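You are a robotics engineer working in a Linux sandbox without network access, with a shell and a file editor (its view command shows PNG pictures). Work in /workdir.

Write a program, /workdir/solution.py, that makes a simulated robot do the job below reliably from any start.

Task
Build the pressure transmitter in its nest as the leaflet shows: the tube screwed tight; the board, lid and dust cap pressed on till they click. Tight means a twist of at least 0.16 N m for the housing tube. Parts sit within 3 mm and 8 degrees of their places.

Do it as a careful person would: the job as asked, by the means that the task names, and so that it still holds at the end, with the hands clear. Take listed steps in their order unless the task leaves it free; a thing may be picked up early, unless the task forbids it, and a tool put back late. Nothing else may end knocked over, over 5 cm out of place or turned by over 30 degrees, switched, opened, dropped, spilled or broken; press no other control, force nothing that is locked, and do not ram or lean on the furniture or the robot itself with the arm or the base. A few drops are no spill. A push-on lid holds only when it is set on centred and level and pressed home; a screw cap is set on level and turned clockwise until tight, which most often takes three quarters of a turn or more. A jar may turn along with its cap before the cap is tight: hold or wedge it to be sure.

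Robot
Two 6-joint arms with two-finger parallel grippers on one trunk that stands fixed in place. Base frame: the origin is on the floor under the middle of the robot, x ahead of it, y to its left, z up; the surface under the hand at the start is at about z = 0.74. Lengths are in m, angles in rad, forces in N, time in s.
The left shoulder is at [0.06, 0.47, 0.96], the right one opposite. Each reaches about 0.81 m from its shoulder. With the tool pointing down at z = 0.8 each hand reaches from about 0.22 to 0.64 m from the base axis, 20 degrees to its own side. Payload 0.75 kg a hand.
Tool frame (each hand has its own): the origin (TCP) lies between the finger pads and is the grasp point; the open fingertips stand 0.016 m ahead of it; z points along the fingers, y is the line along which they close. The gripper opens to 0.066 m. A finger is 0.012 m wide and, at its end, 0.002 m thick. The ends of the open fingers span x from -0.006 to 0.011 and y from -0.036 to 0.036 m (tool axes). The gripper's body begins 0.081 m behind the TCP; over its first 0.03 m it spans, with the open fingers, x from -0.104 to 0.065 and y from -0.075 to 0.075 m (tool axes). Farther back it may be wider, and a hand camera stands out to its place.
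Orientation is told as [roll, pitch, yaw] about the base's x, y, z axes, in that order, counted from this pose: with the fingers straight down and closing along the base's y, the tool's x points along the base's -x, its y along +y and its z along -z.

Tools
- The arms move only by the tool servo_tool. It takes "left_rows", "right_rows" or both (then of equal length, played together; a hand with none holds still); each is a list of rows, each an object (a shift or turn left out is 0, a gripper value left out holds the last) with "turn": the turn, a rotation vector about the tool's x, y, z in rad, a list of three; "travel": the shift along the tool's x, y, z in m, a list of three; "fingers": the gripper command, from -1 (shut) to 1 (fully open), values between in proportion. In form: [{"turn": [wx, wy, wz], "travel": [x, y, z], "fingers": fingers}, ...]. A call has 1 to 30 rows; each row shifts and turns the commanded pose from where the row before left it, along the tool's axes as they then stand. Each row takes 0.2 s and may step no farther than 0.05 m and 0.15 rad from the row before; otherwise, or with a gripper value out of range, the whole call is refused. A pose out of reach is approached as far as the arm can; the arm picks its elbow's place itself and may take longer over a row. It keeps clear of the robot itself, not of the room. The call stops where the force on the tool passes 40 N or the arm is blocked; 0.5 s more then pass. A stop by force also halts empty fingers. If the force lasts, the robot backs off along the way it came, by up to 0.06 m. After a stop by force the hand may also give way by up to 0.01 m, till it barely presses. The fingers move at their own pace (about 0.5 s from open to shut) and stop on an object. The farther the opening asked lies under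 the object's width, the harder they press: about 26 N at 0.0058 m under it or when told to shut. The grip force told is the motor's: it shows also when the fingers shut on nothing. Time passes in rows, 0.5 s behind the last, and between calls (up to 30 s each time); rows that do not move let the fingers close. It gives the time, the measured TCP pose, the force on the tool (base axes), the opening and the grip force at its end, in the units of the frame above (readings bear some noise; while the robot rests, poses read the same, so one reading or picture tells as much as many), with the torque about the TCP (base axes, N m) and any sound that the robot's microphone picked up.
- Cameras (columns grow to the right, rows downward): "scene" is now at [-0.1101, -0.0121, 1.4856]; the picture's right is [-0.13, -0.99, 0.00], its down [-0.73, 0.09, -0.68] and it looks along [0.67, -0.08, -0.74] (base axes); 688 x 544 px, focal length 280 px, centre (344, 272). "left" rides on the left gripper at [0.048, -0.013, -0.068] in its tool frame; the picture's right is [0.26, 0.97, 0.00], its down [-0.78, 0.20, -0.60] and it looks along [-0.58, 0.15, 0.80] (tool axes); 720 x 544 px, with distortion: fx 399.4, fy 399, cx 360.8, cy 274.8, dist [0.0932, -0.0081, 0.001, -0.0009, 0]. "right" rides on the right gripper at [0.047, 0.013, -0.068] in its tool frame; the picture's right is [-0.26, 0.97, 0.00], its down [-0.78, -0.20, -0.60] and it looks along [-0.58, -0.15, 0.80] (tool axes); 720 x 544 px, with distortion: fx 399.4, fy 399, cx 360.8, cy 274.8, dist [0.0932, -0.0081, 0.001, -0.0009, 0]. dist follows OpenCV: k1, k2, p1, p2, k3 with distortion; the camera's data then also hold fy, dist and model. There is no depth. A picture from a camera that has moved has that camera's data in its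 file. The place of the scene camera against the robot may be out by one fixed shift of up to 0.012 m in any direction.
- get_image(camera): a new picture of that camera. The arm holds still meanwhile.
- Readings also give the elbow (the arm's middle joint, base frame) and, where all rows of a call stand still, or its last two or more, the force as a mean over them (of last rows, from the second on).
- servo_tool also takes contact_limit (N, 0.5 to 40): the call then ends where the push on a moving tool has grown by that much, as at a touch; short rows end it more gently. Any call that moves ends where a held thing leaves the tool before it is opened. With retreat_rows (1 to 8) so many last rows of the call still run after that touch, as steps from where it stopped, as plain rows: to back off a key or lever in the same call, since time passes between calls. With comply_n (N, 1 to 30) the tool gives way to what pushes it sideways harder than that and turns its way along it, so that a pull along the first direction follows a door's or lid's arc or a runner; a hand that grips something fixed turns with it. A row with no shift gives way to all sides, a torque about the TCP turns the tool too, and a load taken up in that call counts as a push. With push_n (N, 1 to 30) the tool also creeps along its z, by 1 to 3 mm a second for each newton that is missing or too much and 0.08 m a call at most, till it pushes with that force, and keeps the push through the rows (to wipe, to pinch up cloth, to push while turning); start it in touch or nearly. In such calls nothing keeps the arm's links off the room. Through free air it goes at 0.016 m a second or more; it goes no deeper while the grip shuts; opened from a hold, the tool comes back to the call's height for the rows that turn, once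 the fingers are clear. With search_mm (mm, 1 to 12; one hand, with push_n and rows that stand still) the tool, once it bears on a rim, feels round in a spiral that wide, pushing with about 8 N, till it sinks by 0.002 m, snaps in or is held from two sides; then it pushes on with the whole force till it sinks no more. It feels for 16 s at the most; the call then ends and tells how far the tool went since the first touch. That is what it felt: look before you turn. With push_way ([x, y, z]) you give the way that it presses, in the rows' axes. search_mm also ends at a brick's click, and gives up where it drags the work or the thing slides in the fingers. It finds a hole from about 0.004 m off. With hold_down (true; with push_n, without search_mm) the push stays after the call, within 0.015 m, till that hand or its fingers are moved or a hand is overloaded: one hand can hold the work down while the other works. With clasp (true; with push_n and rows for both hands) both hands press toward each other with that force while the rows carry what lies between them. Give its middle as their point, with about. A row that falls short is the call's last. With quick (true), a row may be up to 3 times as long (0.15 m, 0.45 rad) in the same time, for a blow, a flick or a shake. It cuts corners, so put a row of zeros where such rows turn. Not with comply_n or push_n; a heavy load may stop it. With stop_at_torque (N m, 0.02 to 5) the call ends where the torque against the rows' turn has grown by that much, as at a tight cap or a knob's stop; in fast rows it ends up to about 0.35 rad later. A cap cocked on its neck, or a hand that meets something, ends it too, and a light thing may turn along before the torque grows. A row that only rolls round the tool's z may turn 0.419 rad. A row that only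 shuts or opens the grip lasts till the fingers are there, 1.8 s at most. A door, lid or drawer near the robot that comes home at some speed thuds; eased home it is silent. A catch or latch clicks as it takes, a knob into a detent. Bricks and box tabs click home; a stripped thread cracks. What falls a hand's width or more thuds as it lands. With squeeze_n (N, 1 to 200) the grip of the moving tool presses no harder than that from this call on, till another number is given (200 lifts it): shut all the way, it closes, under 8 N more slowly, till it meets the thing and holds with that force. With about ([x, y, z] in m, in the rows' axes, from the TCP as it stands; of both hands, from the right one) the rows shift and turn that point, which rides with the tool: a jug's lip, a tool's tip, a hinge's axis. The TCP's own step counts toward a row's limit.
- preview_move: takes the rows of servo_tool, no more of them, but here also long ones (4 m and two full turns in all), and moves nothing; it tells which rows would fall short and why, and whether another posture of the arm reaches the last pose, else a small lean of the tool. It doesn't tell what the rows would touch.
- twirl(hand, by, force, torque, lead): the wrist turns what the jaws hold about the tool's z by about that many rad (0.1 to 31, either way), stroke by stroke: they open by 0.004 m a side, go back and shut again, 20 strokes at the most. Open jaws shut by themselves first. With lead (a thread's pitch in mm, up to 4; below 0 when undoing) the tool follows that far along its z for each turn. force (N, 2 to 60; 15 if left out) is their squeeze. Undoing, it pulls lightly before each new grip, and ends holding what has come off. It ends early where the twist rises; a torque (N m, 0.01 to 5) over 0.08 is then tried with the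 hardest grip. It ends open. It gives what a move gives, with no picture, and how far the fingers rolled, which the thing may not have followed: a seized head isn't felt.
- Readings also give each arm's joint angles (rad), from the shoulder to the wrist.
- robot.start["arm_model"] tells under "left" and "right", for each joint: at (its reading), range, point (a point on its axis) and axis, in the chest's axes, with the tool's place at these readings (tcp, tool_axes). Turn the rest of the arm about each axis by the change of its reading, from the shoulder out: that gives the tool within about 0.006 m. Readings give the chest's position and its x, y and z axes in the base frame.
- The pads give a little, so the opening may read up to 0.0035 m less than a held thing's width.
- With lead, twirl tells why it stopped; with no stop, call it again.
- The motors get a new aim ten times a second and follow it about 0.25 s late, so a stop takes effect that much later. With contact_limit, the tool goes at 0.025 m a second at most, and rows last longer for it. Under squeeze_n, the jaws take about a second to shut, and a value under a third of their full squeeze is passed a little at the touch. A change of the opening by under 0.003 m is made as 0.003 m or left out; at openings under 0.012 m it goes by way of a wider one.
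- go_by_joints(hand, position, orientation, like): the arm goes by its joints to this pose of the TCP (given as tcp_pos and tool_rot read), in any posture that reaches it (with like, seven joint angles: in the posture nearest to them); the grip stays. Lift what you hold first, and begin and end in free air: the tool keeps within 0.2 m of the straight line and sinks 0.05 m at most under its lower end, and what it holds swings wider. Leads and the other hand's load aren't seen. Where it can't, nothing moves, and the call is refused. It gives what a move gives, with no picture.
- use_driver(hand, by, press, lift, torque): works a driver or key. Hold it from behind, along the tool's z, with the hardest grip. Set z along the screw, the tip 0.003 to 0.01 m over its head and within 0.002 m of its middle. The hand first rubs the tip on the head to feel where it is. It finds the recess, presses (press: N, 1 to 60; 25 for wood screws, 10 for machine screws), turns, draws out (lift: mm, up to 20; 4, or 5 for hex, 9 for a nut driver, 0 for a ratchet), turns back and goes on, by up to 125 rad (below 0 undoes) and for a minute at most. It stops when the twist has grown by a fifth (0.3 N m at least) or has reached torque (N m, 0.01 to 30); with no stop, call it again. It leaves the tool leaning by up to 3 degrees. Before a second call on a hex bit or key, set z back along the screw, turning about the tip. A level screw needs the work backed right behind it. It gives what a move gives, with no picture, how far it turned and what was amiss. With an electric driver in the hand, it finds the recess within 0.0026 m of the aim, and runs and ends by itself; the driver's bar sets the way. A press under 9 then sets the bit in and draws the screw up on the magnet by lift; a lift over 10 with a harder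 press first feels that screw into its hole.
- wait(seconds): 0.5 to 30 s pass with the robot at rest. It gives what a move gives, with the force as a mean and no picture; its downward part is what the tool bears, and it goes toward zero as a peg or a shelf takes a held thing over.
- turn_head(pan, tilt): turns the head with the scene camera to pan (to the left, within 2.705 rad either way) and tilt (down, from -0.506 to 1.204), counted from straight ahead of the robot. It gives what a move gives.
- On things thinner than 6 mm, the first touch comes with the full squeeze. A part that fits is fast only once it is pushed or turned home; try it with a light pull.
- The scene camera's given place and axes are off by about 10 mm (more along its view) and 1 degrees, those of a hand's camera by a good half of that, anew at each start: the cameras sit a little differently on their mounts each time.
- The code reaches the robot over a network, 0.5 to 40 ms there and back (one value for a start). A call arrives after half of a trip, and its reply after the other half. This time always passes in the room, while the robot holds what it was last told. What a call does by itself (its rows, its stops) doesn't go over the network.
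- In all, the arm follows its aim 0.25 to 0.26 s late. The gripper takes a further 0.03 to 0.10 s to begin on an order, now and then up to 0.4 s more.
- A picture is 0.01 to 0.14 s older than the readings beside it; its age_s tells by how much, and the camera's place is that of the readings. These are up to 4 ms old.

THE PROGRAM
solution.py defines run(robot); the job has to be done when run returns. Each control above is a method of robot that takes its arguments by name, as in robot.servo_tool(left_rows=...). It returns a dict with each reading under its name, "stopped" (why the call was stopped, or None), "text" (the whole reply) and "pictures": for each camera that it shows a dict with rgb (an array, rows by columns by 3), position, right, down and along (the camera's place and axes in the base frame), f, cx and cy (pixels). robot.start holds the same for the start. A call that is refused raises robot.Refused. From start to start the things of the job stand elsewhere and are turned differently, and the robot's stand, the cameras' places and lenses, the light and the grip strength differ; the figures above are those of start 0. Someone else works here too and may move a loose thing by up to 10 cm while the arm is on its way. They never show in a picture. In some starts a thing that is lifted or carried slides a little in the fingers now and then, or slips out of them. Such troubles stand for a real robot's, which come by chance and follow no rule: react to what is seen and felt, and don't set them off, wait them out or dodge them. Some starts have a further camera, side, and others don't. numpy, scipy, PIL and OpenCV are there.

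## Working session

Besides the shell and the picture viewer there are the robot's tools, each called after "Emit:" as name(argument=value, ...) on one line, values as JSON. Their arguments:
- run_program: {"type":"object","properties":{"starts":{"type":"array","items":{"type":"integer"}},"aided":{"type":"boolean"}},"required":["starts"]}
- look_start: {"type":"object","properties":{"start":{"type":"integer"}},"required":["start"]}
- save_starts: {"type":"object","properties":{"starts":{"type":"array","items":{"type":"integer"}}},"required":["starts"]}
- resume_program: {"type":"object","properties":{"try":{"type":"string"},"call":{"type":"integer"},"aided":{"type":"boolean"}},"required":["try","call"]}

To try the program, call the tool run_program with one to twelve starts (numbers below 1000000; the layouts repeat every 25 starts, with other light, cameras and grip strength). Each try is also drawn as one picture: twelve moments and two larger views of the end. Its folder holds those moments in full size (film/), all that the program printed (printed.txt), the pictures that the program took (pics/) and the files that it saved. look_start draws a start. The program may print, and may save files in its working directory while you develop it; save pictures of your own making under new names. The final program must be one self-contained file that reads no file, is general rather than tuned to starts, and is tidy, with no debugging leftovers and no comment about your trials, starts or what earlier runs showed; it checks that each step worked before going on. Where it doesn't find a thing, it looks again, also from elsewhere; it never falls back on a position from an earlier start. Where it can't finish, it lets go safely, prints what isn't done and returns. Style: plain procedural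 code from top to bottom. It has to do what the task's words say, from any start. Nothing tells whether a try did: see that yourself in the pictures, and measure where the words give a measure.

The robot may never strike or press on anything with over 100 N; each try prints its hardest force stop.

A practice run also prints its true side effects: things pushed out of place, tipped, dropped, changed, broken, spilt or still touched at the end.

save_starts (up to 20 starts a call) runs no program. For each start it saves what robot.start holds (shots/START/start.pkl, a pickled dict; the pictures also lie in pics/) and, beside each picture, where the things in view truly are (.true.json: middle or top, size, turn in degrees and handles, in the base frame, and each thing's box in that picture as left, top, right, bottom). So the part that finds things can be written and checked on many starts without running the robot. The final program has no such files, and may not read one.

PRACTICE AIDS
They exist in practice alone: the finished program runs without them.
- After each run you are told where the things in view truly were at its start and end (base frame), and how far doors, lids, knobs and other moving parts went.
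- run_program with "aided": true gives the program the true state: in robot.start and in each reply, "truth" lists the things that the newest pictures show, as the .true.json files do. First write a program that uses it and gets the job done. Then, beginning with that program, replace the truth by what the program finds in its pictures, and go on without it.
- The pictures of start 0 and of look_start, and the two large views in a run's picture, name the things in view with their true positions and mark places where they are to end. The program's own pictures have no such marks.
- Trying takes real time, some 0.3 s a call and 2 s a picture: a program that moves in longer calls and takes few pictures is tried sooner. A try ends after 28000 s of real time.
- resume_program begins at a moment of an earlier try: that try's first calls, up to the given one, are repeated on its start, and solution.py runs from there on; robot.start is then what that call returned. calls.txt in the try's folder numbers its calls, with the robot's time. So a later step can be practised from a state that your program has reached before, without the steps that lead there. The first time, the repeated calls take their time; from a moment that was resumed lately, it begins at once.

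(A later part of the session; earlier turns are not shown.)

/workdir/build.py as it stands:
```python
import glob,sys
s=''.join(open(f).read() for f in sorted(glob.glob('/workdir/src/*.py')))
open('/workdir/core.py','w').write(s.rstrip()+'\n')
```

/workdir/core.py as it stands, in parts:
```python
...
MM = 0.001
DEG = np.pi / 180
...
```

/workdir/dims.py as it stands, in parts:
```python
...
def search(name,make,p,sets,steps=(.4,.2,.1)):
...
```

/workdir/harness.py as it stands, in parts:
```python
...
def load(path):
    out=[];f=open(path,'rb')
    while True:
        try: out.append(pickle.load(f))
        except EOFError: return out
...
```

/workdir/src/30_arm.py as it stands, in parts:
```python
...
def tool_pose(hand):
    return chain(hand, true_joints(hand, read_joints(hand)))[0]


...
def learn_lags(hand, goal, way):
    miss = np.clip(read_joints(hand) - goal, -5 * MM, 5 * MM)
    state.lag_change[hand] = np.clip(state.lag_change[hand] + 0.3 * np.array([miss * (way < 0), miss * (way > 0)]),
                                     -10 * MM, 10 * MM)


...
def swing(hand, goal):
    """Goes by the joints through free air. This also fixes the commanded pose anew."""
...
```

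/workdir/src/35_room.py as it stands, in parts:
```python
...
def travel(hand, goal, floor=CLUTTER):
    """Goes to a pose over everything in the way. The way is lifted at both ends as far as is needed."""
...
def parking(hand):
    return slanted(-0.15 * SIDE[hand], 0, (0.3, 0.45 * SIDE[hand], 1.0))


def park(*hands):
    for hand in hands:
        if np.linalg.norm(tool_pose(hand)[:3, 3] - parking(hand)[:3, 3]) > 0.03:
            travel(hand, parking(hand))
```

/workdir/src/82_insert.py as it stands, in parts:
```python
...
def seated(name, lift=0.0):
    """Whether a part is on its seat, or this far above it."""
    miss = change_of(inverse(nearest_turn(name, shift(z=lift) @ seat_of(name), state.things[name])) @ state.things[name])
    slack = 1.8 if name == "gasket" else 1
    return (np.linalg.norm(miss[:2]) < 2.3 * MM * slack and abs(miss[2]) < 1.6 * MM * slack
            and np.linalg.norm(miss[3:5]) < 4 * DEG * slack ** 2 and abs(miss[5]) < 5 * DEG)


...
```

View /workdir/v/a.png

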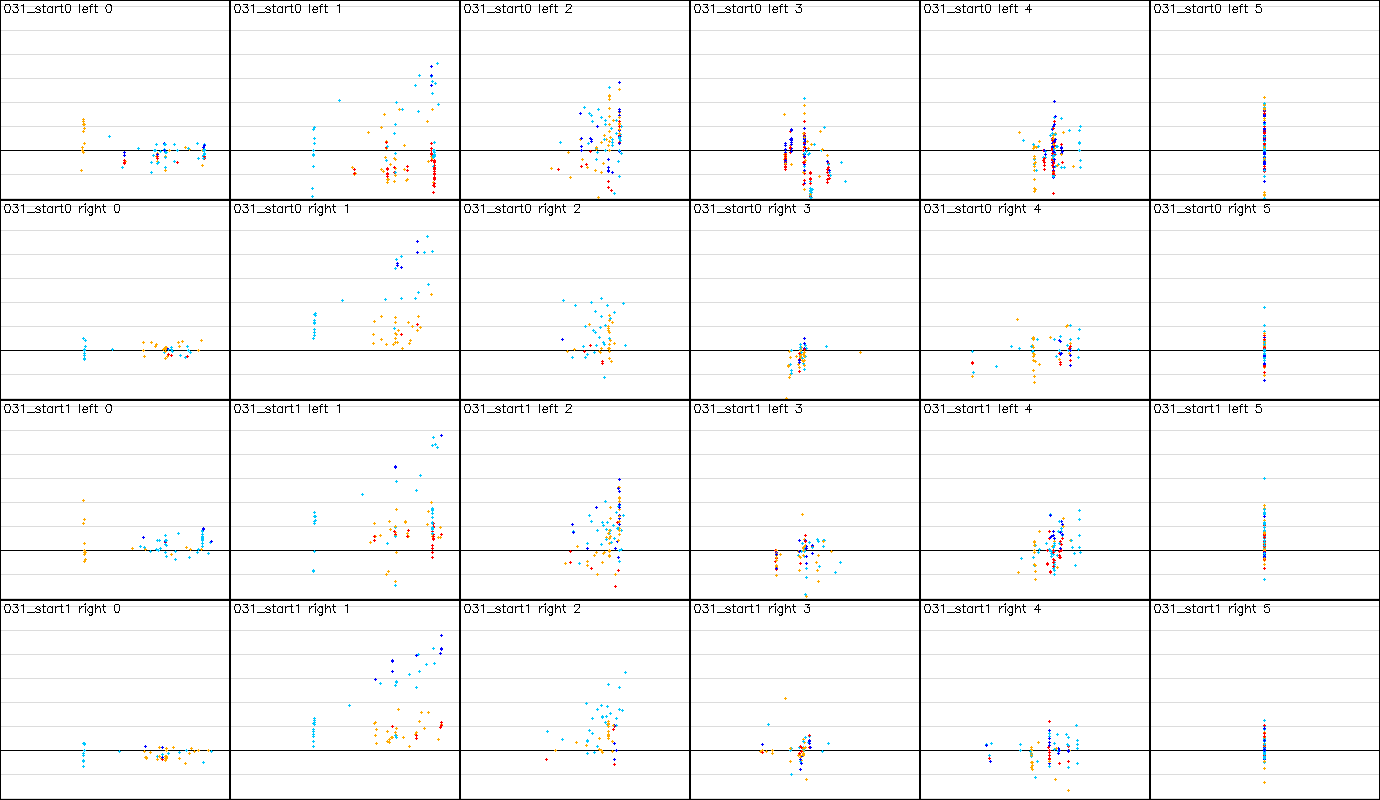

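```bash
cd /workdir && awk '($1>=388 && $1<=418)' runs/031_start0/log.txt | cut -c1-130; ls runs/031_start0/fits | awk -F_ '$1>=386 && $1<=420'; cat jm.py; python3 jm.py 1 0.8 runs/031_start0/fits/0388*.jpg runs/031_start0/fits/0418*.jpg
```

```text
388 gauge left True rel [-0.5 -0.4 11.7 -7.1 12.1  4. ] intool [ 5.8   0.05 19.17] axis [-340.   -3. -941.] sup 0.74
388 line_up left True 
389 inch left True [-1.9 -0.  -5.3  4.9 11.  -2.7] z820.5 push 0 F[-10.4, 9.8, 0.4] w31.1
390 inch left True [-0.3  0.4 -2.3  6.6  2.3 -5.7] z820.9 push 0 F[-3.0, 1.9, 0.4] w31.1
391 inch left True [-0.2 -0.   0.1  4.1  0.1 -5.8] z818.8 push 2 F[-5.2, 4.0, 3.0] w31.1
392 inch left True [-1.7 -0.9 -1.   2.8  6.  -4.9] z817.8 push 2 F[-0.4, 1.0, 2.9] w31.1
393 inch left True [ 0.1 -0.2  1.3 -5.8 -6.9 -3.2] z814.5 push 3 F[-4.5, 4.6, 1.6] w31.1
394 inch left True [-1.2  1.3 -2.4  7.2  4.2 -1.6] z815.0 push 0 F[13.3, -13.5, -3.5] w31.1
395 inch left True [ 0.  -0.1 -1.5 -0.9 -0.6 -1.7] z814.5 push 0 F[-9.6, 10.2, 0.9] w31.1
396 inch left True [-0.5  0.5 -0.8  1.   1.5 -1.1] z813.3 push 2 F[-1.6, 2.4, 3.2] w31.1
397 inch left True [-0.5  0.4 -1.8  0.6  1.2 -1.1] z813.1 push 0 F[-1.5, 1.3, 1.4] w31.1
398 inch left True [-0.3  0.4 -0.6 -1.1 -0.3 -0.7] z811.6 push 0 F[-11.7, 12.0, 1.6] w31.1
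399 inch left True [-0.2  0.3 -2.  -1.9 -0.8 -0.4] z811.6 push 0 F[-7.1, 7.4, 3.1] w31.1
400 inch left True [-0.6  0.5 -1.5  4.3  1.4 -8.6] z811.2 push 0 F[11.0, -10.7, 2.5] w31.3
401 inch left True [ 0.8 -1.2  0.7 -1.3  0.2 -0.3] z808.5 push 2 F[3.5, -3.4, 3.0] w31.3
402 inch left True [-0.   0.4 -3.5  5.4  0.8 -3.9] z810.0 push 0 F[-9.2, 9.0, 0.9] w31.3
403 inch left True [ 0.3 -0.1  0.7  5.3  2.4 -3.7] z807.3 push 0 F[4.8, -5.2, 1.5] w31.3
404 inch left True [-0.1  0.4 -3.4  4.2  2.7 -1.8] z808.7 push 0 F[-11.2, 11.7, 0.5] w31.3
405 inch left True [-0.1  0.5 -2.   4.3  2.8 -1.8] z808.7 push 0 F[-2.3, 2.1, 2.2] w31.3
406 inch left True [ 0.  -0.1  0.9 -1.7  3.9  0.9] z805.8 push 2 F[-8.6, 7.7, 0.8] w31.3
407 inch left True [-0.4  0.6 -2.1  4.1  3.1 -4. ] z805.9 push 0 F[-0.1, 0.6, 3.9] w31.3
408 inch left True [-0.4  0.5 -1.9  5.   1.6 -4. ] z805.8 push 0 F[-1.7, 2.6, 2.3] w31.3
409 inch left True [-0.2  0.3 -1.8  4.1  0.6 -3.7] z805.6 push 2 F[-4.5, 4.7, 6.0] w31.3
409 lower left  21 calls left 0.0
410 bear left True (1,) z[453.66  -1.45 814.91] F[1.7, -1.5, 6.9] twist 0.00 w31.3
412 insert left  
418 inspect  True carrier rel [  0.6   0.3  -0.2  11.9  -1.2 -73. ] sup 0.88 TRUE [450   0 819] yaw 86.0 tilt 0
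418 fasten  True carrier
418 note_built   carrier
0388_260_carrier.jpg
0418_267_carrier.jpg
import sys,cv2,numpy as np
# jm.py cols scale files... -> v/a.png
cols,sc=int(sys.argv[1]),float(sys.argv[2]);ims=[]
for f in sys.argv[3:]:
    im=cv2.imread(f);im=cv2.resize(im,None,fx=sc,fy=sc,interpolation=cv2.INTER_AREA if sc<1 else cv2.INTER_CUBIC)
    cv2.putText(im,f.split('/')[-1][:-4],(5,im.shape[0]-6),0,0.45,(255,255,0),1);ims.append(im)
h=max(i.shape[0] for i in ims);w=max(i.shape[1] for i in ims)
ims=[cv2.copyMakeBorder(i,0,h-i.shape[0],0,w-i.shape[1],0) for i in ims]
while len(ims)%cols: ims.append(ims[0]*0)
cv2.imwrite('v/a.png',np.vstack([np.hstack(ims[i:i+cols]) for i in range(0,len(ims),cols)]))
```

View /workdir/v/a.png

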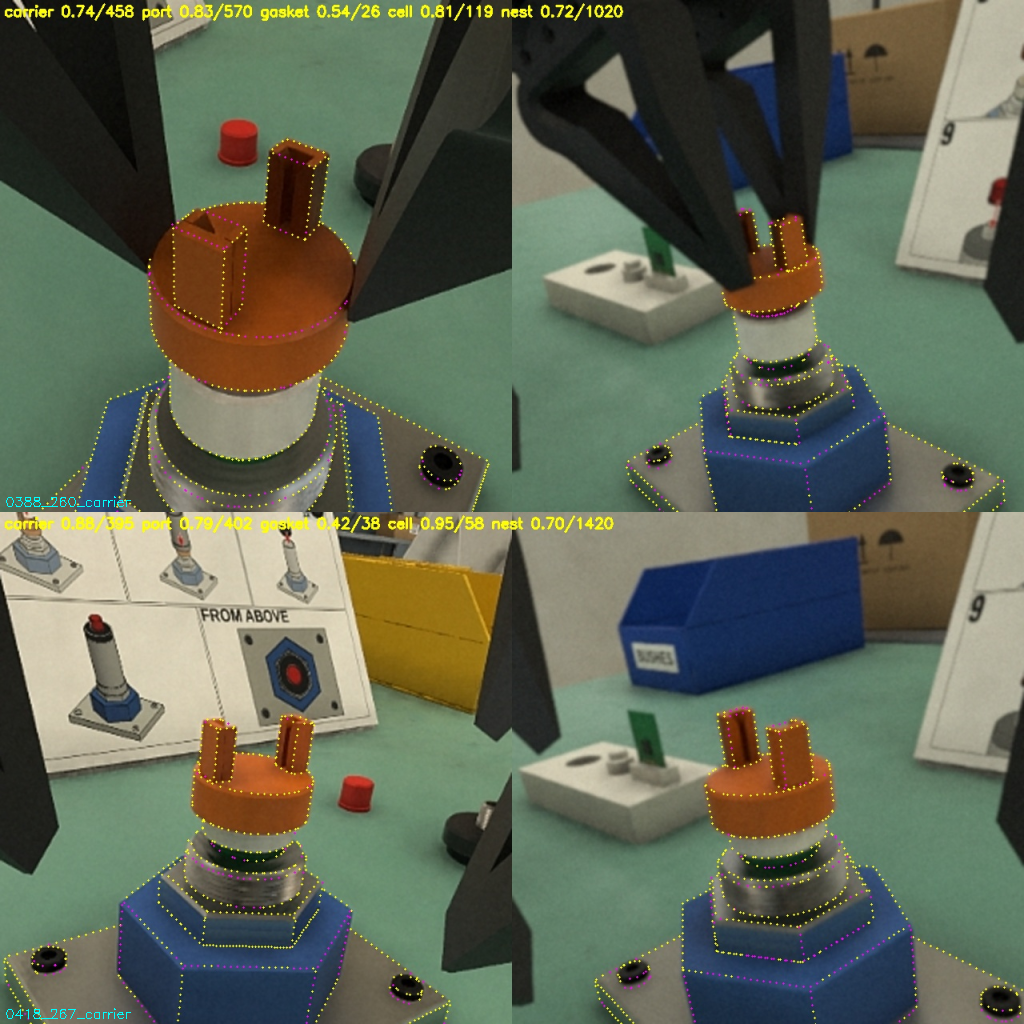

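```bash
cd /workdir && python3 - <<'EOF'
p='src/35_room.py';s=open(p).read()
s=s.replace('''        if np.linalg.norm(tool_pose(hand)[:3, 3] - parking(hand)[:3, 3]) > 0.03:
            travel(hand, parking(hand))
''','''        if np.linalg.norm(tool_pose(hand)[:3, 3] - parking(hand)[:3, 3]) > 0.03 and travel(hand, parking(hand)):
            swing(hand, parking(hand))
''')
open(p,'w').write(s)
p='src/30_arm.py';s=open(p).read()
s=s.replace("-10 * MM, 10 * MM)","-15 * MM, 15 * MM)")
open(p,'w').write(s)
p='src/82_insert.py';s=open(p).read()
s=s.replace("abs(miss[5]) < 5 * DEG","abs(miss[5]) < 4.5 * DEG")
open(p,'w').write(s)
EOF
python3 build.py; cat > summ.py <<'EOF'
import sys,glob,re
for d in sorted(sum([glob.glob(f'/workdir/runs/{a}') for a in sys.argv[1:]],[]),key=lambda x:(x.split('_')[0],int(x.split('start')[-1]))):
    try: L=open(d+'/log.txt').read().split('\n')
    except FileNotFoundError: continue
    print('##',d.split('/')[-1]);seen=set()
    for l in L:
        w=l.split()
        if len(w)<2 or w[1]=='inch': continue
        odd=('RAISED' in l and w[1] not in('play','travel','glide','inch','settle','bear','line_up','lower')) or (' False' in l.replace('relay False','') and 'torque grew' not in l) or 'relay True' in l or w[1] in('press_with_tips','find') or w[0]=='END' or 'Error' in l or 'File "' in l
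        if w[1]=='lower' and 'left' in w[3:] and float(w[-1])>2.5: odd=True
        if w[1]=='plan' and w[2]!='RAISED' and float(w[4])>12: odd=True
        if w[1]=='examine' and 'TRUE' in l and ' True [' in l:
            a=[[float(x) for x in m.split()] for m in re.findall(r'\[([^\]]*)\]',l)]
            if max(abs(x-y) for x,y in zip(*a))>15: odd=True
        m=re.search(r'lean [\d.]+/\S+ dyaw (\S+)',l)
        if m and abs(float(m[1]))>5: odd=True
        if odd: print('  ',l[:170])
EOF
```

```text
(no output)
```

Emit:
run_program(starts=[2,3,4,5,6,7,8,9,10,11,12,13], aided=true)

```text
start 2: the simulator could not run this start; take another

start 3: the program ran to its end; ended at 1310 s after 695 calls; force stops 0; side effects: none; picture: runs/032_start3/film.png
truly, at the start (base frame, m): pressure port middle [0.434, 0.228, 0.766], turned 107.0 degrees; sealing gasket middle [0.327, 0.066, 0.772], turned -106.0 degrees; measuring cell middle [0.476, -0.009, 0.747], turned 17.0 degrees; board carrier middle [0.577, 0.052, 0.752], turned -95.0 degrees; circuit board middle [0.318, 0.032, 0.781], turned -106.0 degrees; housing tube middle [0.547, -0.249, 0.761], turned 16.0 degrees; connector lid middle [0.384, -0.267, 0.754], turned -139.0 degrees; dust cap middle [0.447, -0.287, 0.748], turned -92.0 degrees; parts holder middle [0.33, 0.076, 0.757], turned -106.0 degrees
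truly, at the end (base frame, m): pressure port middle [0.45, -0.1, 0.777], turned 89.0 degrees; housing tube middle [0.45, -0.1, 0.825], turned 165.0 degrees; connector lid middle [0.45, -0.1, 0.873], turned -124.0 degrees; dust cap middle [0.45, -0.1, 0.883], turned -80.0 degrees; parts holder middle [0.33, 0.076, 0.757], turned -106.0 degrees

start 4: the simulator could not run this start; take another

start 5: the simulator could not run this start; take another

start 6: the simulator could not run this start; take another

start 7: the simulator could not run this start; take another

start 8: the program ran to its end; ended at 338 s after 117 calls; force stops 0; side effects: none; picture: runs/032_start8/film.png
truly, at the start (base frame, m): pressure port middle [0.251, 0.208, 0.764], turned 75.0 degrees; sealing gasket middle [0.379, 0.185, 0.772], turned -64.0 degrees; measuring cell middle [0.341, 0.02, 0.747], turned 51.0 degrees; board carrier middle [0.339, 0.33, 0.752], turned -67.0 degrees; circuit board middle [0.394, 0.153, 0.781], turned -64.0 degrees; housing tube middle [0.541, -0.104, 0.761], turned -55.0 degrees; connector lid middle [0.534, 0.01, 0.754], turned -133.0 degrees; dust cap middle [0.497, -0.198, 0.748], turned -172.0 degrees; parts holder middle [0.374, 0.194, 0.757], turned -64.0 degrees; transmitter leaflet middle [0.738, 0.064, 0.873], turned -81.0 degrees
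truly, at the end (base frame, m): pressure port middle [0.251, 0.208, 0.764], turned 75.0 degrees; sealing gasket middle [0.379, 0.185, 0.772], turned -64.0 degrees; measuring cell middle [0.341, 0.02, 0.747], turned 51.0 degrees; board carrier middle [0.339, 0.33, 0.752], turned -67.0 degrees; circuit board middle [0.394, 0.153, 0.781], turned -64.0 degrees; housing tube middle [0.541, -0.104, 0.761], turned -55.0 degrees; connector lid middle [0.534, 0.01, 0.754], turned -133.0 degrees; dust cap middle [0.497, -0.198, 0.748], turned -172.0 degrees; parts holder middle [0.374, 0.194, 0.757], turned -64.0 degrees
Stopped: the port was not found. Not done: port, gasket, cell, carrier, board, tube, lid, cap.

start 9: the simulator could not run this start; take another

start 10: the simulator could not run this start; take another

start 11: the simulator could not run this start; take another

start 12: the program ran to its end; ended at 645 s after 314 calls; force stops 0; side effects: none; picture: runs/032_start12/film.png
truly, at the start (base frame, m): pressure port middle [0.417, 0.297, 0.766], turned -45.0 degrees; sealing gasket middle [0.317, 0.133, 0.772], turned -64.0 degrees; measuring cell middle [0.483, 0.112, 0.747], turned 26.0 degrees; board carrier middle [0.421, -0.19, 0.752], turned -162.0 degrees; circuit board middle [0.332, 0.101, 0.781], turned -64.0 degrees; housing tube middle [0.666, -0.276, 0.761], turned 104.0 degrees; connector lid middle [0.58, -0.286, 0.754], turned -162.0 degrees; dust cap middle [0.42, -0.354, 0.748], turned 93.0 degrees; parts holder middle [0.312, 0.142, 0.757], turned -64.0 degrees; transmitter leaflet middle [0.707, 0.033, 0.873], turned -107.0 degrees
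truly, at the end (base frame, m): pressure port middle [0.45, -0.051, 0.777], turned 150.0 degrees; sealing gasket middle [0.45, -0.051, 0.797], turned -105.0 degrees; measuring cell middle [0.45, -0.051, 0.806], turned 11.0 degrees; board carrier middle [0.449, -0.051, 0.819], turned -89.0 degrees; circuit board middle [0.449, -0.051, 0.836], turned -89.0 degrees; housing tube middle [0.666, -0.276, 0.761], turned 104.0 degrees; connector lid middle [0.58, -0.286, 0.754], turned -162.0 degrees; dust cap middle [0.42, -0.354, 0.748], turned 93.0 degrees; parts holder middle [0.313, 0.141, 0.757], turned -64.0 degrees
Stopped: no grip was found on the tube. Not done: tube, lid, cap.

start 13: the program did not end by itself; ended at 81 s after 43 calls; force stops 0; side effects: none; picture: runs/032_start13/film.png
truly, at the start (base frame, m): pressure port middle [0.463, -0.098, 0.766], turned 123.0 degrees; sealing gasket middle [0.512, 0.231, 0.772], turned -113.0 degrees; measuring cell middle [0.543, 0.109, 0.747], turned -1.0 degrees; board carrier middle [0.422, 0.131, 0.752], turned 180.0 degrees; circuit board middle [0.498, 0.199, 0.781], turned -113.0 degrees; housing tube middle [0.372, -0.063, 0.761], turned 108.0 degrees; connector lid middle [0.588, -0.16, 0.754], turned 118.0 degrees; dust cap middle [0.592, -0.021, 0.748], turned -72.0 degrees; parts holder middle [0.516, 0.24, 0.757], turned -113.0 degrees
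truly, at the end (base frame, m): pressure port middle [0.463, -0.098, 0.766], turned 123.0 degrees; sealing gasket middle [0.512, 0.231, 0.772], turned -113.0 degrees; measuring cell middle [0.543, 0.109, 0.747], turned -1.0 degrees; board carrier middle [0.422, 0.131, 0.752], turned 180.0 degrees; circuit board middle [0.498, 0.199, 0.781], turned -113.0 degrees; housing tube middle [0.337, 0.006, 0.761], turned 28.0 degrees; connector lid middle [0.588, -0.16, 0.754], turned 118.0 degrees; dust cap middle [0.592, -0.021, 0.748], turned -72.0 degrees; parts holder middle [0.516, 0.24, 0.757], turned -113.0 degrees
```

```bash
cd /workdir && free -m && cat /sys/fs/cgroup/memory.max /sys/fs/cgroup/memory.peak /sys/fs/cgroup/memory.events 2>/dev/null; ls -d runs/032*; for d in runs/032*; do echo $d $(ls $d | tr '\n' ' ') ; tail -2 $d/log.txt 2>/dev/null | cut -c1-200; tail -3 $d/printed.txt 2>/dev/null | cut -c1-200; done; ps aux --sort=-rss | head -5 | cut -c1-200; python3 summ.py '032*'
```

```text
               total        used        free      shared  buff/cache   available
Mem:            3984         253        3823          13          62        3731
Swap:              0           0           0
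runs/032_start10
runs/032_start11
runs/032_start12
runs/032_start13
runs/032_start2
runs/032_start3
runs/032_start4
runs/032_start5
runs/032_start6
runs/032_start7
runs/032_start8
runs/032_start9
runs/032_start10 core_used.py fits pics printed.txt replies.pkl solution.py
runs/032_start11 core_used.py fits pics printed.txt replies.pkl solution.py
runs/032_start12 calls.txt ck_board.pkl ck_carrier.pkl ck_cell.pkl ck_gasket.pkl ck_port.pkl ck_stock.pkl core_used.py film film.png fits log.txt pics printed.txt replies.pkl solution.py
314 plan  RAISED Stuck('no grip was found on the tube') 
END ['port', 'gasket', 'cell', 'carrier', 'board'] 314 calls 1254 s; clock 644.5
Stopped: no grip was found on the tube. Not done: tube, lid, cap.
runs/032_start13 calls.txt core_used.py film film.png fits pics printed.txt replies.pkl solution.py
runs/032_start2 core_used.py fits pics printed.txt replies.pkl solution.py
runs/032_start3 calls.txt ck_board.pkl ck_cap.pkl ck_carrier.pkl ck_cell.pkl ck_gasket.pkl ck_lid.pkl ck_port.pkl ck_stock.pkl ck_tube.pkl core_used.py film film.png fits log.txt pics printed.txt replies.pkl solution.py
== checkpoint cap after call 691
END ['port', 'gasket', 'cell', 'carrier', 'board', 'tube', 'lid', 'cap'] 695 calls 2115 s; clock 1310.2
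runs/032_start4 core_used.py fits pics printed.txt replies.pkl solution.py
runs/032_start5 core_used.py fits pics printed.txt replies.pkl solution.py
runs/032_start6 core_used.py fits pics printed.txt replies.pkl solution.py
runs/032_start7 core_used.py fits pics printed.txt replies.pkl solution.py
runs/032_start8 calls.txt core_used.py film film.png fits log.txt pics printed.txt replies.pkl solution.py
115 take_stock  RAISED Stuck('the port was not found') 
END [] 117 calls 854 s; clock 337.6
Stopped: the port was not found. Not done: port, gasket, cell, carrier, board, tube, lid, cap.
runs/032_start9 core_used.py fits pics printed.txt replies.pkl solution.py
USER       PID %CPU %MEM    VSZ   RSS TTY      STAT START   TIME COMMAND
root         1  0.3  0.3  66348 13820 ?        S<Ll 01:45   1:47 /process_api --firecracker-init --addr 0.0.0.0:2024 --max-ws-buffer-size 32768 --block-local-connections --log-vsock-port 5002 --contro
agent    30541  0.0  0.1   7112  4212 ?        R    11:17   0:00 ps aux --sort=-rss
agent      449  0.0  0.0   6192  3412 ?        Ss   01:45   0:00 bash /dev/fd/3
## 032_start3
   66 plan   port cost 1.31 left relay True q [-0.52  0.59  1.74 -0.17  0.52  0.41] [-1.11  0.88  1.13  0.03  0.81 -0.08]
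   96 fasten  False port
   363 plan   tube cost 9.81 right relay True q [ 0.44  0.81  1.35 -0.05  0.78  0.2 ] [ 0.86  0.45  2.07  0.1   0.42 -0.27]
   390 fasten  False tube
   685 press_with_tips right  
   END ['port', 'gasket', 'cell', 'carrier', 'board', 'tube', 'lid', 'cap'] 695 calls 2115 s; clock 1310.2
## 032_start8
   52 examine   port False [252.  202.  760.7] lean 90 TRUE [251 208 764] yaw 75.0 tilt 143
   57 examine   port False TRUE [251 208 764] yaw 75.0 tilt 143
   59 examine   port False TRUE [251 208 764] yaw 75.0 tilt 143
   61 examine   port False TRUE [251 208 764] yaw 75.0 tilt 143
   63 examine   port False TRUE [251 208 764] yaw 75.0 tilt 143
   65 examine   port False TRUE [251 208 764] yaw 75.0 tilt 143
   67 examine   port False TRUE [251 208 764] yaw 75.0 tilt 143
   73 examine   port False TRUE [251 208 764] yaw 75.0 tilt 143
   79 examine   port False TRUE [251 208 764] yaw 75.0 tilt 143
   85 examine   port False TRUE [251 208 764] yaw 75.0 tilt 143
   95 examine   port False TRUE [251 208 764] yaw 75.0 tilt 143
   103 examine   port False TRUE [251 208 764] yaw 75.0 tilt 143
   115 find  RAISED Stuck('the port was not found') 
   115 take_stock  RAISED Stuck('the port was not found') 
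   END [] 117 calls 854 s; clock 337.6
## 032_start12
   314 plan  RAISED Stuck('no grip was found on the tube') 
   END ['port', 'gasket', 'cell', 'carrier', 'board'] 314 calls 1254 s; clock 644.5
```

```bash
cd /workdir && cat > prof.py <<'EOF'
import sys,cProfile,pstats,resource,importlib.util,time,os
os.environ['OPENBLAS_NUM_THREADS']='1'
import harness as H, pickle
run=sys.argv[1]
spec=importlib.util.spec_from_file_location('c',sys.argv[2] if len(sys.argv)>2 else f'runs/{run}/core_used.py');c=importlib.util.module_from_spec(spec);spec.loader.exec_module(c)
class Stream:
    class Refused(Exception): pass
    def __init__(s,p): s.f=open(p,'rb');s.start=pickle.load(s.f)[2];s.n=0
    def __getattr__(s,name):
        def call(**kw):
            n,k,r=pickle.load(s.f);s.n+=1
            if s.n%60==0: print(s.n,resource.getrusage(0).ru_maxrss//1024,'MB',round(time.process_time()),'s')
            if n!=name: raise SystemExit(f'differs {s.n}')
            return r
        return call
p=cProfile.Profile();p.enable()
try: c.run(Stream(f'runs/{run}/replies.pkl'))
except SystemExit as e: print(e)
p.disable();pstats.Stats(p).sort_stats('cumtime').print_stats('core|src',28)
EOF
timeout 570 python3 prof.py 032_start3 | cut -c1-150 | sed 's#/workdir/runs/##'; dmesg 2>/dev/null | grep -i -c 'out of memory'
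```

```text
60 605 MB 24 s
120 605 MB 36 s
180 640 MB 39 s
240 640 MB 43 s
300 640 MB 46 s
360 640 MB 49 s
420 724 MB 67 s
480 724 MB 69 s
540 724 MB 70 s
600 724 MB 74 s
660 724 MB 78 s
         34695601 function calls (34695343 primitive calls) in 86.620 seconds

   Ordered by: cumulative time
   List reduced from 564 to 277 due to restriction <'core|src'>
   List reduced from 277 to 28 due to restriction <28>

   ncalls  tottime  percall  cumtime  percall filename:lineno(function)
        1    0.000    0.000   86.617   86.617 032_start3/core_used.py:1666(run)
        8    0.001    0.000   59.660    7.458 032_start3/core_used.py:1650(mount)
       10    0.001    0.000   24.938    2.494 032_start3/core_used.py:1220(plan)
      120    0.020    0.000   24.903    0.208 032_start3/core_used.py:1197(plan_move)
        1    0.001    0.001   22.767   22.767 032_start3/core_used.py:1577(begin)
      373    0.344    0.001   18.745    0.050 032_start3/core_used.py:671(fit)
      422    0.207    0.000   18.339    0.043 032_start3/core_used.py:1178(grip_costs)
       30    0.002    0.000   17.244    0.575 032_start3/core_used.py:1388(fit_stack)
        2    0.001    0.000   16.701    8.350 032_start3/core_used.py:971(calibrate)
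       18    0.001    0.000   16.230    0.902 032_start3/core_used.py:928(recalibrate)
     3297    0.301    0.000   15.974    0.005 032_start3/core_used.py:933(misses)
        8    0.000    0.000   15.251    1.906 032_start3/core_used.py:1461(insert)
       14    0.001    0.000   14.407    1.029 032_start3/core_used.py:958(sight_nest)
   129342    4.849    0.000   13.671    0.000 032_start3/core_used.py:181(chain)
     4484    0.975    0.000   13.564    0.003 032_start3/core_used.py:579(outline)
        8    0.004    0.000   12.495    1.562 032_start3/core_used.py:1423(line_up)
       20    0.001    0.000   12.113    0.606 032_start3/core_used.py:1403(gauge)
    28859    0.162    0.000   12.006    0.000 032_start3/core_used.py:548(camera_pose)
    40166    0.153    0.000   11.262    0.000 032_start3/core_used.py:215(levers)
    58889    4.262    0.000   11.196    0.000 032_start3/core_used.py:564(hidden)
    39018    0.182    0.000   11.136    0.000 032_start3/core_used.py:221(true_joints)
       50    0.008    0.000   10.913    0.218 032_start3/core_used.py:735(sought)
     1061    0.263    0.000    9.966    0.009 032_start3/core_used.py:439(height_map)
     1821    5.778    0.003    9.841    0.005 032_start3/core_used.py:453(headroom)
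    26866    8.716    0.000    9.286    0.000 032_start3/core_used.py:433(raise_map)
  1165443    0.667    0.000    8.378    0.000 032_start3/core_used.py:37(turn)
       10    0.000    0.000    8.168    0.817 032_start3/core_used.py:1605(locate)
       10    0.001    0.000    7.691    0.769 032_start3/core_used.py:1484(inspect)


0
```

```bash
cd /workdir && grep -v ' inch ' runs/032_start3/log.txt | awk '$1>=665' | cut -c1-170; ls runs/032_start8/pics | sed -n 1,400p | grep -c png; ls runs/032_start8/pics | grep png | tr '\n' ' '
```

```text
port     [0.48 0.21 0.77] [-0.83  3.92 -2.23] lean 0.2/0 dyaw 0.7
gasket   [0.33 0.07 0.77] [-0.04  1.93 -1.11] lean 0.3/0 dyaw -0.0
cell     [ 0.48 -0.01  0.75] [ 0.85  3.25 -0.53] lean 0.1/0 dyaw -0.0
carrier  [0.58 0.05 0.75] [-1.9   6.08  0.19] lean 0.1/0 dyaw -0.3
board    [0.32 0.03 0.78] [-0.56  2.3  -1.13] lean 0.3/0 dyaw 0.2
tube     [ 0.55 -0.25  0.76] [ 4.54  3.17 -1.89] lean 90.0/91 dyaw -0.3
lid      [ 0.38 -0.27  0.75] [ 2.08  2.29 -0.18] lean 0.1/0 dyaw 0.0
cap      [ 0.45 -0.29  0.75] [ 1.12  2.32 -0.09] lean 0.0/0 dyaw -0.0
holder   [0.33 0.08 0.76] [-0.33  1.48 -1.11] lean 0.3/0 dyaw 0.2
== checkpoint stock after call 63
== checkpoint port after call 155
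== checkpoint gasket after call 199
== checkpoint cell after call 251
== checkpoint carrier after call 309
== checkpoint board after call 358
== checkpoint tube after call 535
== checkpoint lid after call 599
669 inspect  True cap rel [  0.4   0.1   1.4 -10.4 -12.8   0. ] sup 0.96 TRUE [ 450 -100  885] yaw -81.0 tilt 0
672 set_fingers right True -> 0.0 21.0N
677 settle right True 4 calls [-0.   0.4 -0.8  3.7 -1.4  3.6]
681 bear right True (np.int64(5),) z[450.41 -98.09 892.7 ] F[4.5, 4.4, 12.9] twist 0.01 w0.0
682 bear right True (np.int64(8),) z[449.06 -98.7  892.97] F[6.6, 6.7, 18.5] twist 0.02 w0.0
683 HEARD  snap
683 bear right True (np.int64(11),) z[446.84 -99.96 892.99] F[6.1, 5.5, 19.0] twist -0.03 w0.0
684 bear right True (1,) z[ 445.84 -100.67  892.06] F[4.4, 4.6, -0.8] twist 0.01 w0.0
685 press_with_tips right  
691 inspect  True cap rel [  0.2   0.    0.2 -11.3 -23.2   0.1] sup 0.96 TRUE [ 450 -100  883] yaw -80.0 tilt 0
691 fasten  True cap
691 note_built   cap
== checkpoint cap after call 691
END ['port', 'gasket', 'cell', 'carrier', 'board', 'tube', 'lid', 'cap'] 695 calls 2115 s; clock 1310.2
49
000_left.png 000_right.png 000_scene.png 004_scene.png 006_left.png 008_left.png 011_left.png 013_left.png 016_left.png 018_left.png 021_left.png 023_left.png 026_left.png 031_right.png 035_right.png 038_right.png 040_right.png 043_right.png 045_right.png 048_right.png 051_right.png 054_right.png 058_scene.png 059_scene.png 061_left.png 064_left.png 066_left.png 070_scene.png 072_left.png 074_left.png 077_left.png 079_left.png 082_left.png 084_left.png 087_left.png 092_right.png 097_left.png 099_left.png 104_right.png 106_right.png 111_left.png 115_right.png 117_right.png 122_left.png 124_left.png 126_left.png 131_right.png 135_left.png 140_right.png 
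```

```bash
cd /workdir && python3 - <<'EOF'
import json,glob
for s in range(25):
    T={}
    for f in glob.glob(f'shots/{s}/pics/*.true.json'):
        j=json.load(open(f));j=j['things'] if isinstance(j,dict) else j
        for t in j: T[t['name']]=t
    if s==0: print(T['housing tube'])
    print(s,[(n.split()[-1],t['tilt'],t['centre'],t['yaw']) for n,t in T.items() if t['tilt']>3 and 'leaf' not in n])
EOF
cat nests.json | head -c 300; cat crop.py | head; python3 - <<'EOF'
import cv2,numpy as np
ims=[cv2.imread(f'/workdir/runs/032_start8/pics/{n}_left.png')[::-1,::-1][112:432,200:520] for n in ('066','072','077','082')]
cv2.imwrite('/workdir/v/a.png',np.hstack(ims))
EOF
```

```text
{'name': 'housing tube', 'centre': [0.398, -0.266, 0.761], 'size': [0.042, 0.042, 0.08], 'yaw': 33.0, 'tilt': 91, 'foot_top_z': [0.739, 0.782]}
0 [('tube', 91, [0.398, -0.266, 0.761], 33.0)]
1 [('tube', 91, [0.414, -0.259, 0.761], -66.0)]
2 [('tube', 91, [0.565, -0.004, 0.761], -27.0)]
3 [('tube', 91, [0.547, -0.249, 0.761], 16.0)]
4 [('tube', 91, [0.474, 0.115, 0.761], -97.0)]
5 [('tube', 91, [0.43, -0.073, 0.761], -108.0)]
6 [('tube', 91, [0.436, -0.182, 0.761], -147.0)]
7 [('tube', 91, [0.601, -0.031, 0.761], 73.0)]
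8 [('port', 143, [0.251, 0.208, 0.764], 75.0), ('tube', 91, [0.541, -0.104, 0.761], -55.0)]
9 [('tube', 91, [0.492, 0.098, 0.761], 76.0)]
10 [('tube', 91, [0.587, -0.163, 0.761], -130.0)]
11 [('tube', 91, [0.368, -0.139, 0.761], 114.0)]
12 [('tube', 91, [0.666, -0.276, 0.761], 104.0)]
13 [('tube', 91, [0.372, -0.063, 0.761], 108.0)]
14 [('tube', 91, [0.621, 0.072, 0.761], -22.0)]
15 [('tube', 91, [0.411, -0.291, 0.761], 136.0)]
16 [('tube', 91, [0.606, -0.301, 0.761], 165.0)]
17 [('tube', 91, [0.508, -0.144, 0.761], -146.0)]
18 [('tube', 91, [0.554, -0.027, 0.761], 24.0)]
19 [('tube', 91, [0.531, -0.298, 0.76], 5.0)]
20 [('port', 90, [0.485, 0.198, 0.76], 79.0), ('tube', 91, [0.39, -0.008, 0.761], -146.0)]
21 [('tube', 91, [0.489, -0.079, 0.761], -8.0)]
22 [('tube', 91, [0.633, -0.33, 0.761], 26.0)]
23 [('tube', 91, [0.356, -0.079, 0.761], 151.0)]
24 [('tube', 91, [0.59, -0.232, 0.761], 90.0)]
{"0": [0.4581792529106734, 0.009137262704738199], "1": [0.4326927996364551, -0.01055683079557111], "2": [0.5082179227562098, 0.10703554729157466], "3": [0.45896376304317826, -0.07514309460261286], "4": [0.5401965681829889, 0.05298816400465574], "5": [0.44918333812718203, 0.06077134114193718], "6": [import sys,cv2,numpy as np,glob
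# crop.py out cols size scale files[:x:y]...   (pictures shown turned by 180 degrees)
out,cols,w,s=sys.argv[1],int(sys.argv[2]),int(sys.argv[3]),float(sys.argv[4])
ims=[]
for a in sys.argv[5:]:
    a=a.split(':');f=glob.glob(a[0])[0];x,y=(int(a[1]),int(a[2])) if len(a)>1 else (372,270)
    im=cv2.copyMakeBorder(cv2.imread(f)[::-1,::-1],300,300,300,300,cv2.BORDER_CONSTANT)
    im=cv2.resize(im[300+y-w//2:300+y+w//2,300+x-w//2:300+x+w//2],None,fx=s,fy=s,interpolation=cv2.INTER_CUBIC)
    cv2.putText(im,f.split('/')[-1][:-4],(5,18),0,0.6,(0,255,255),2);ims.append(im)
while len(ims)%cols: ims.append(ims[0]*0)
```

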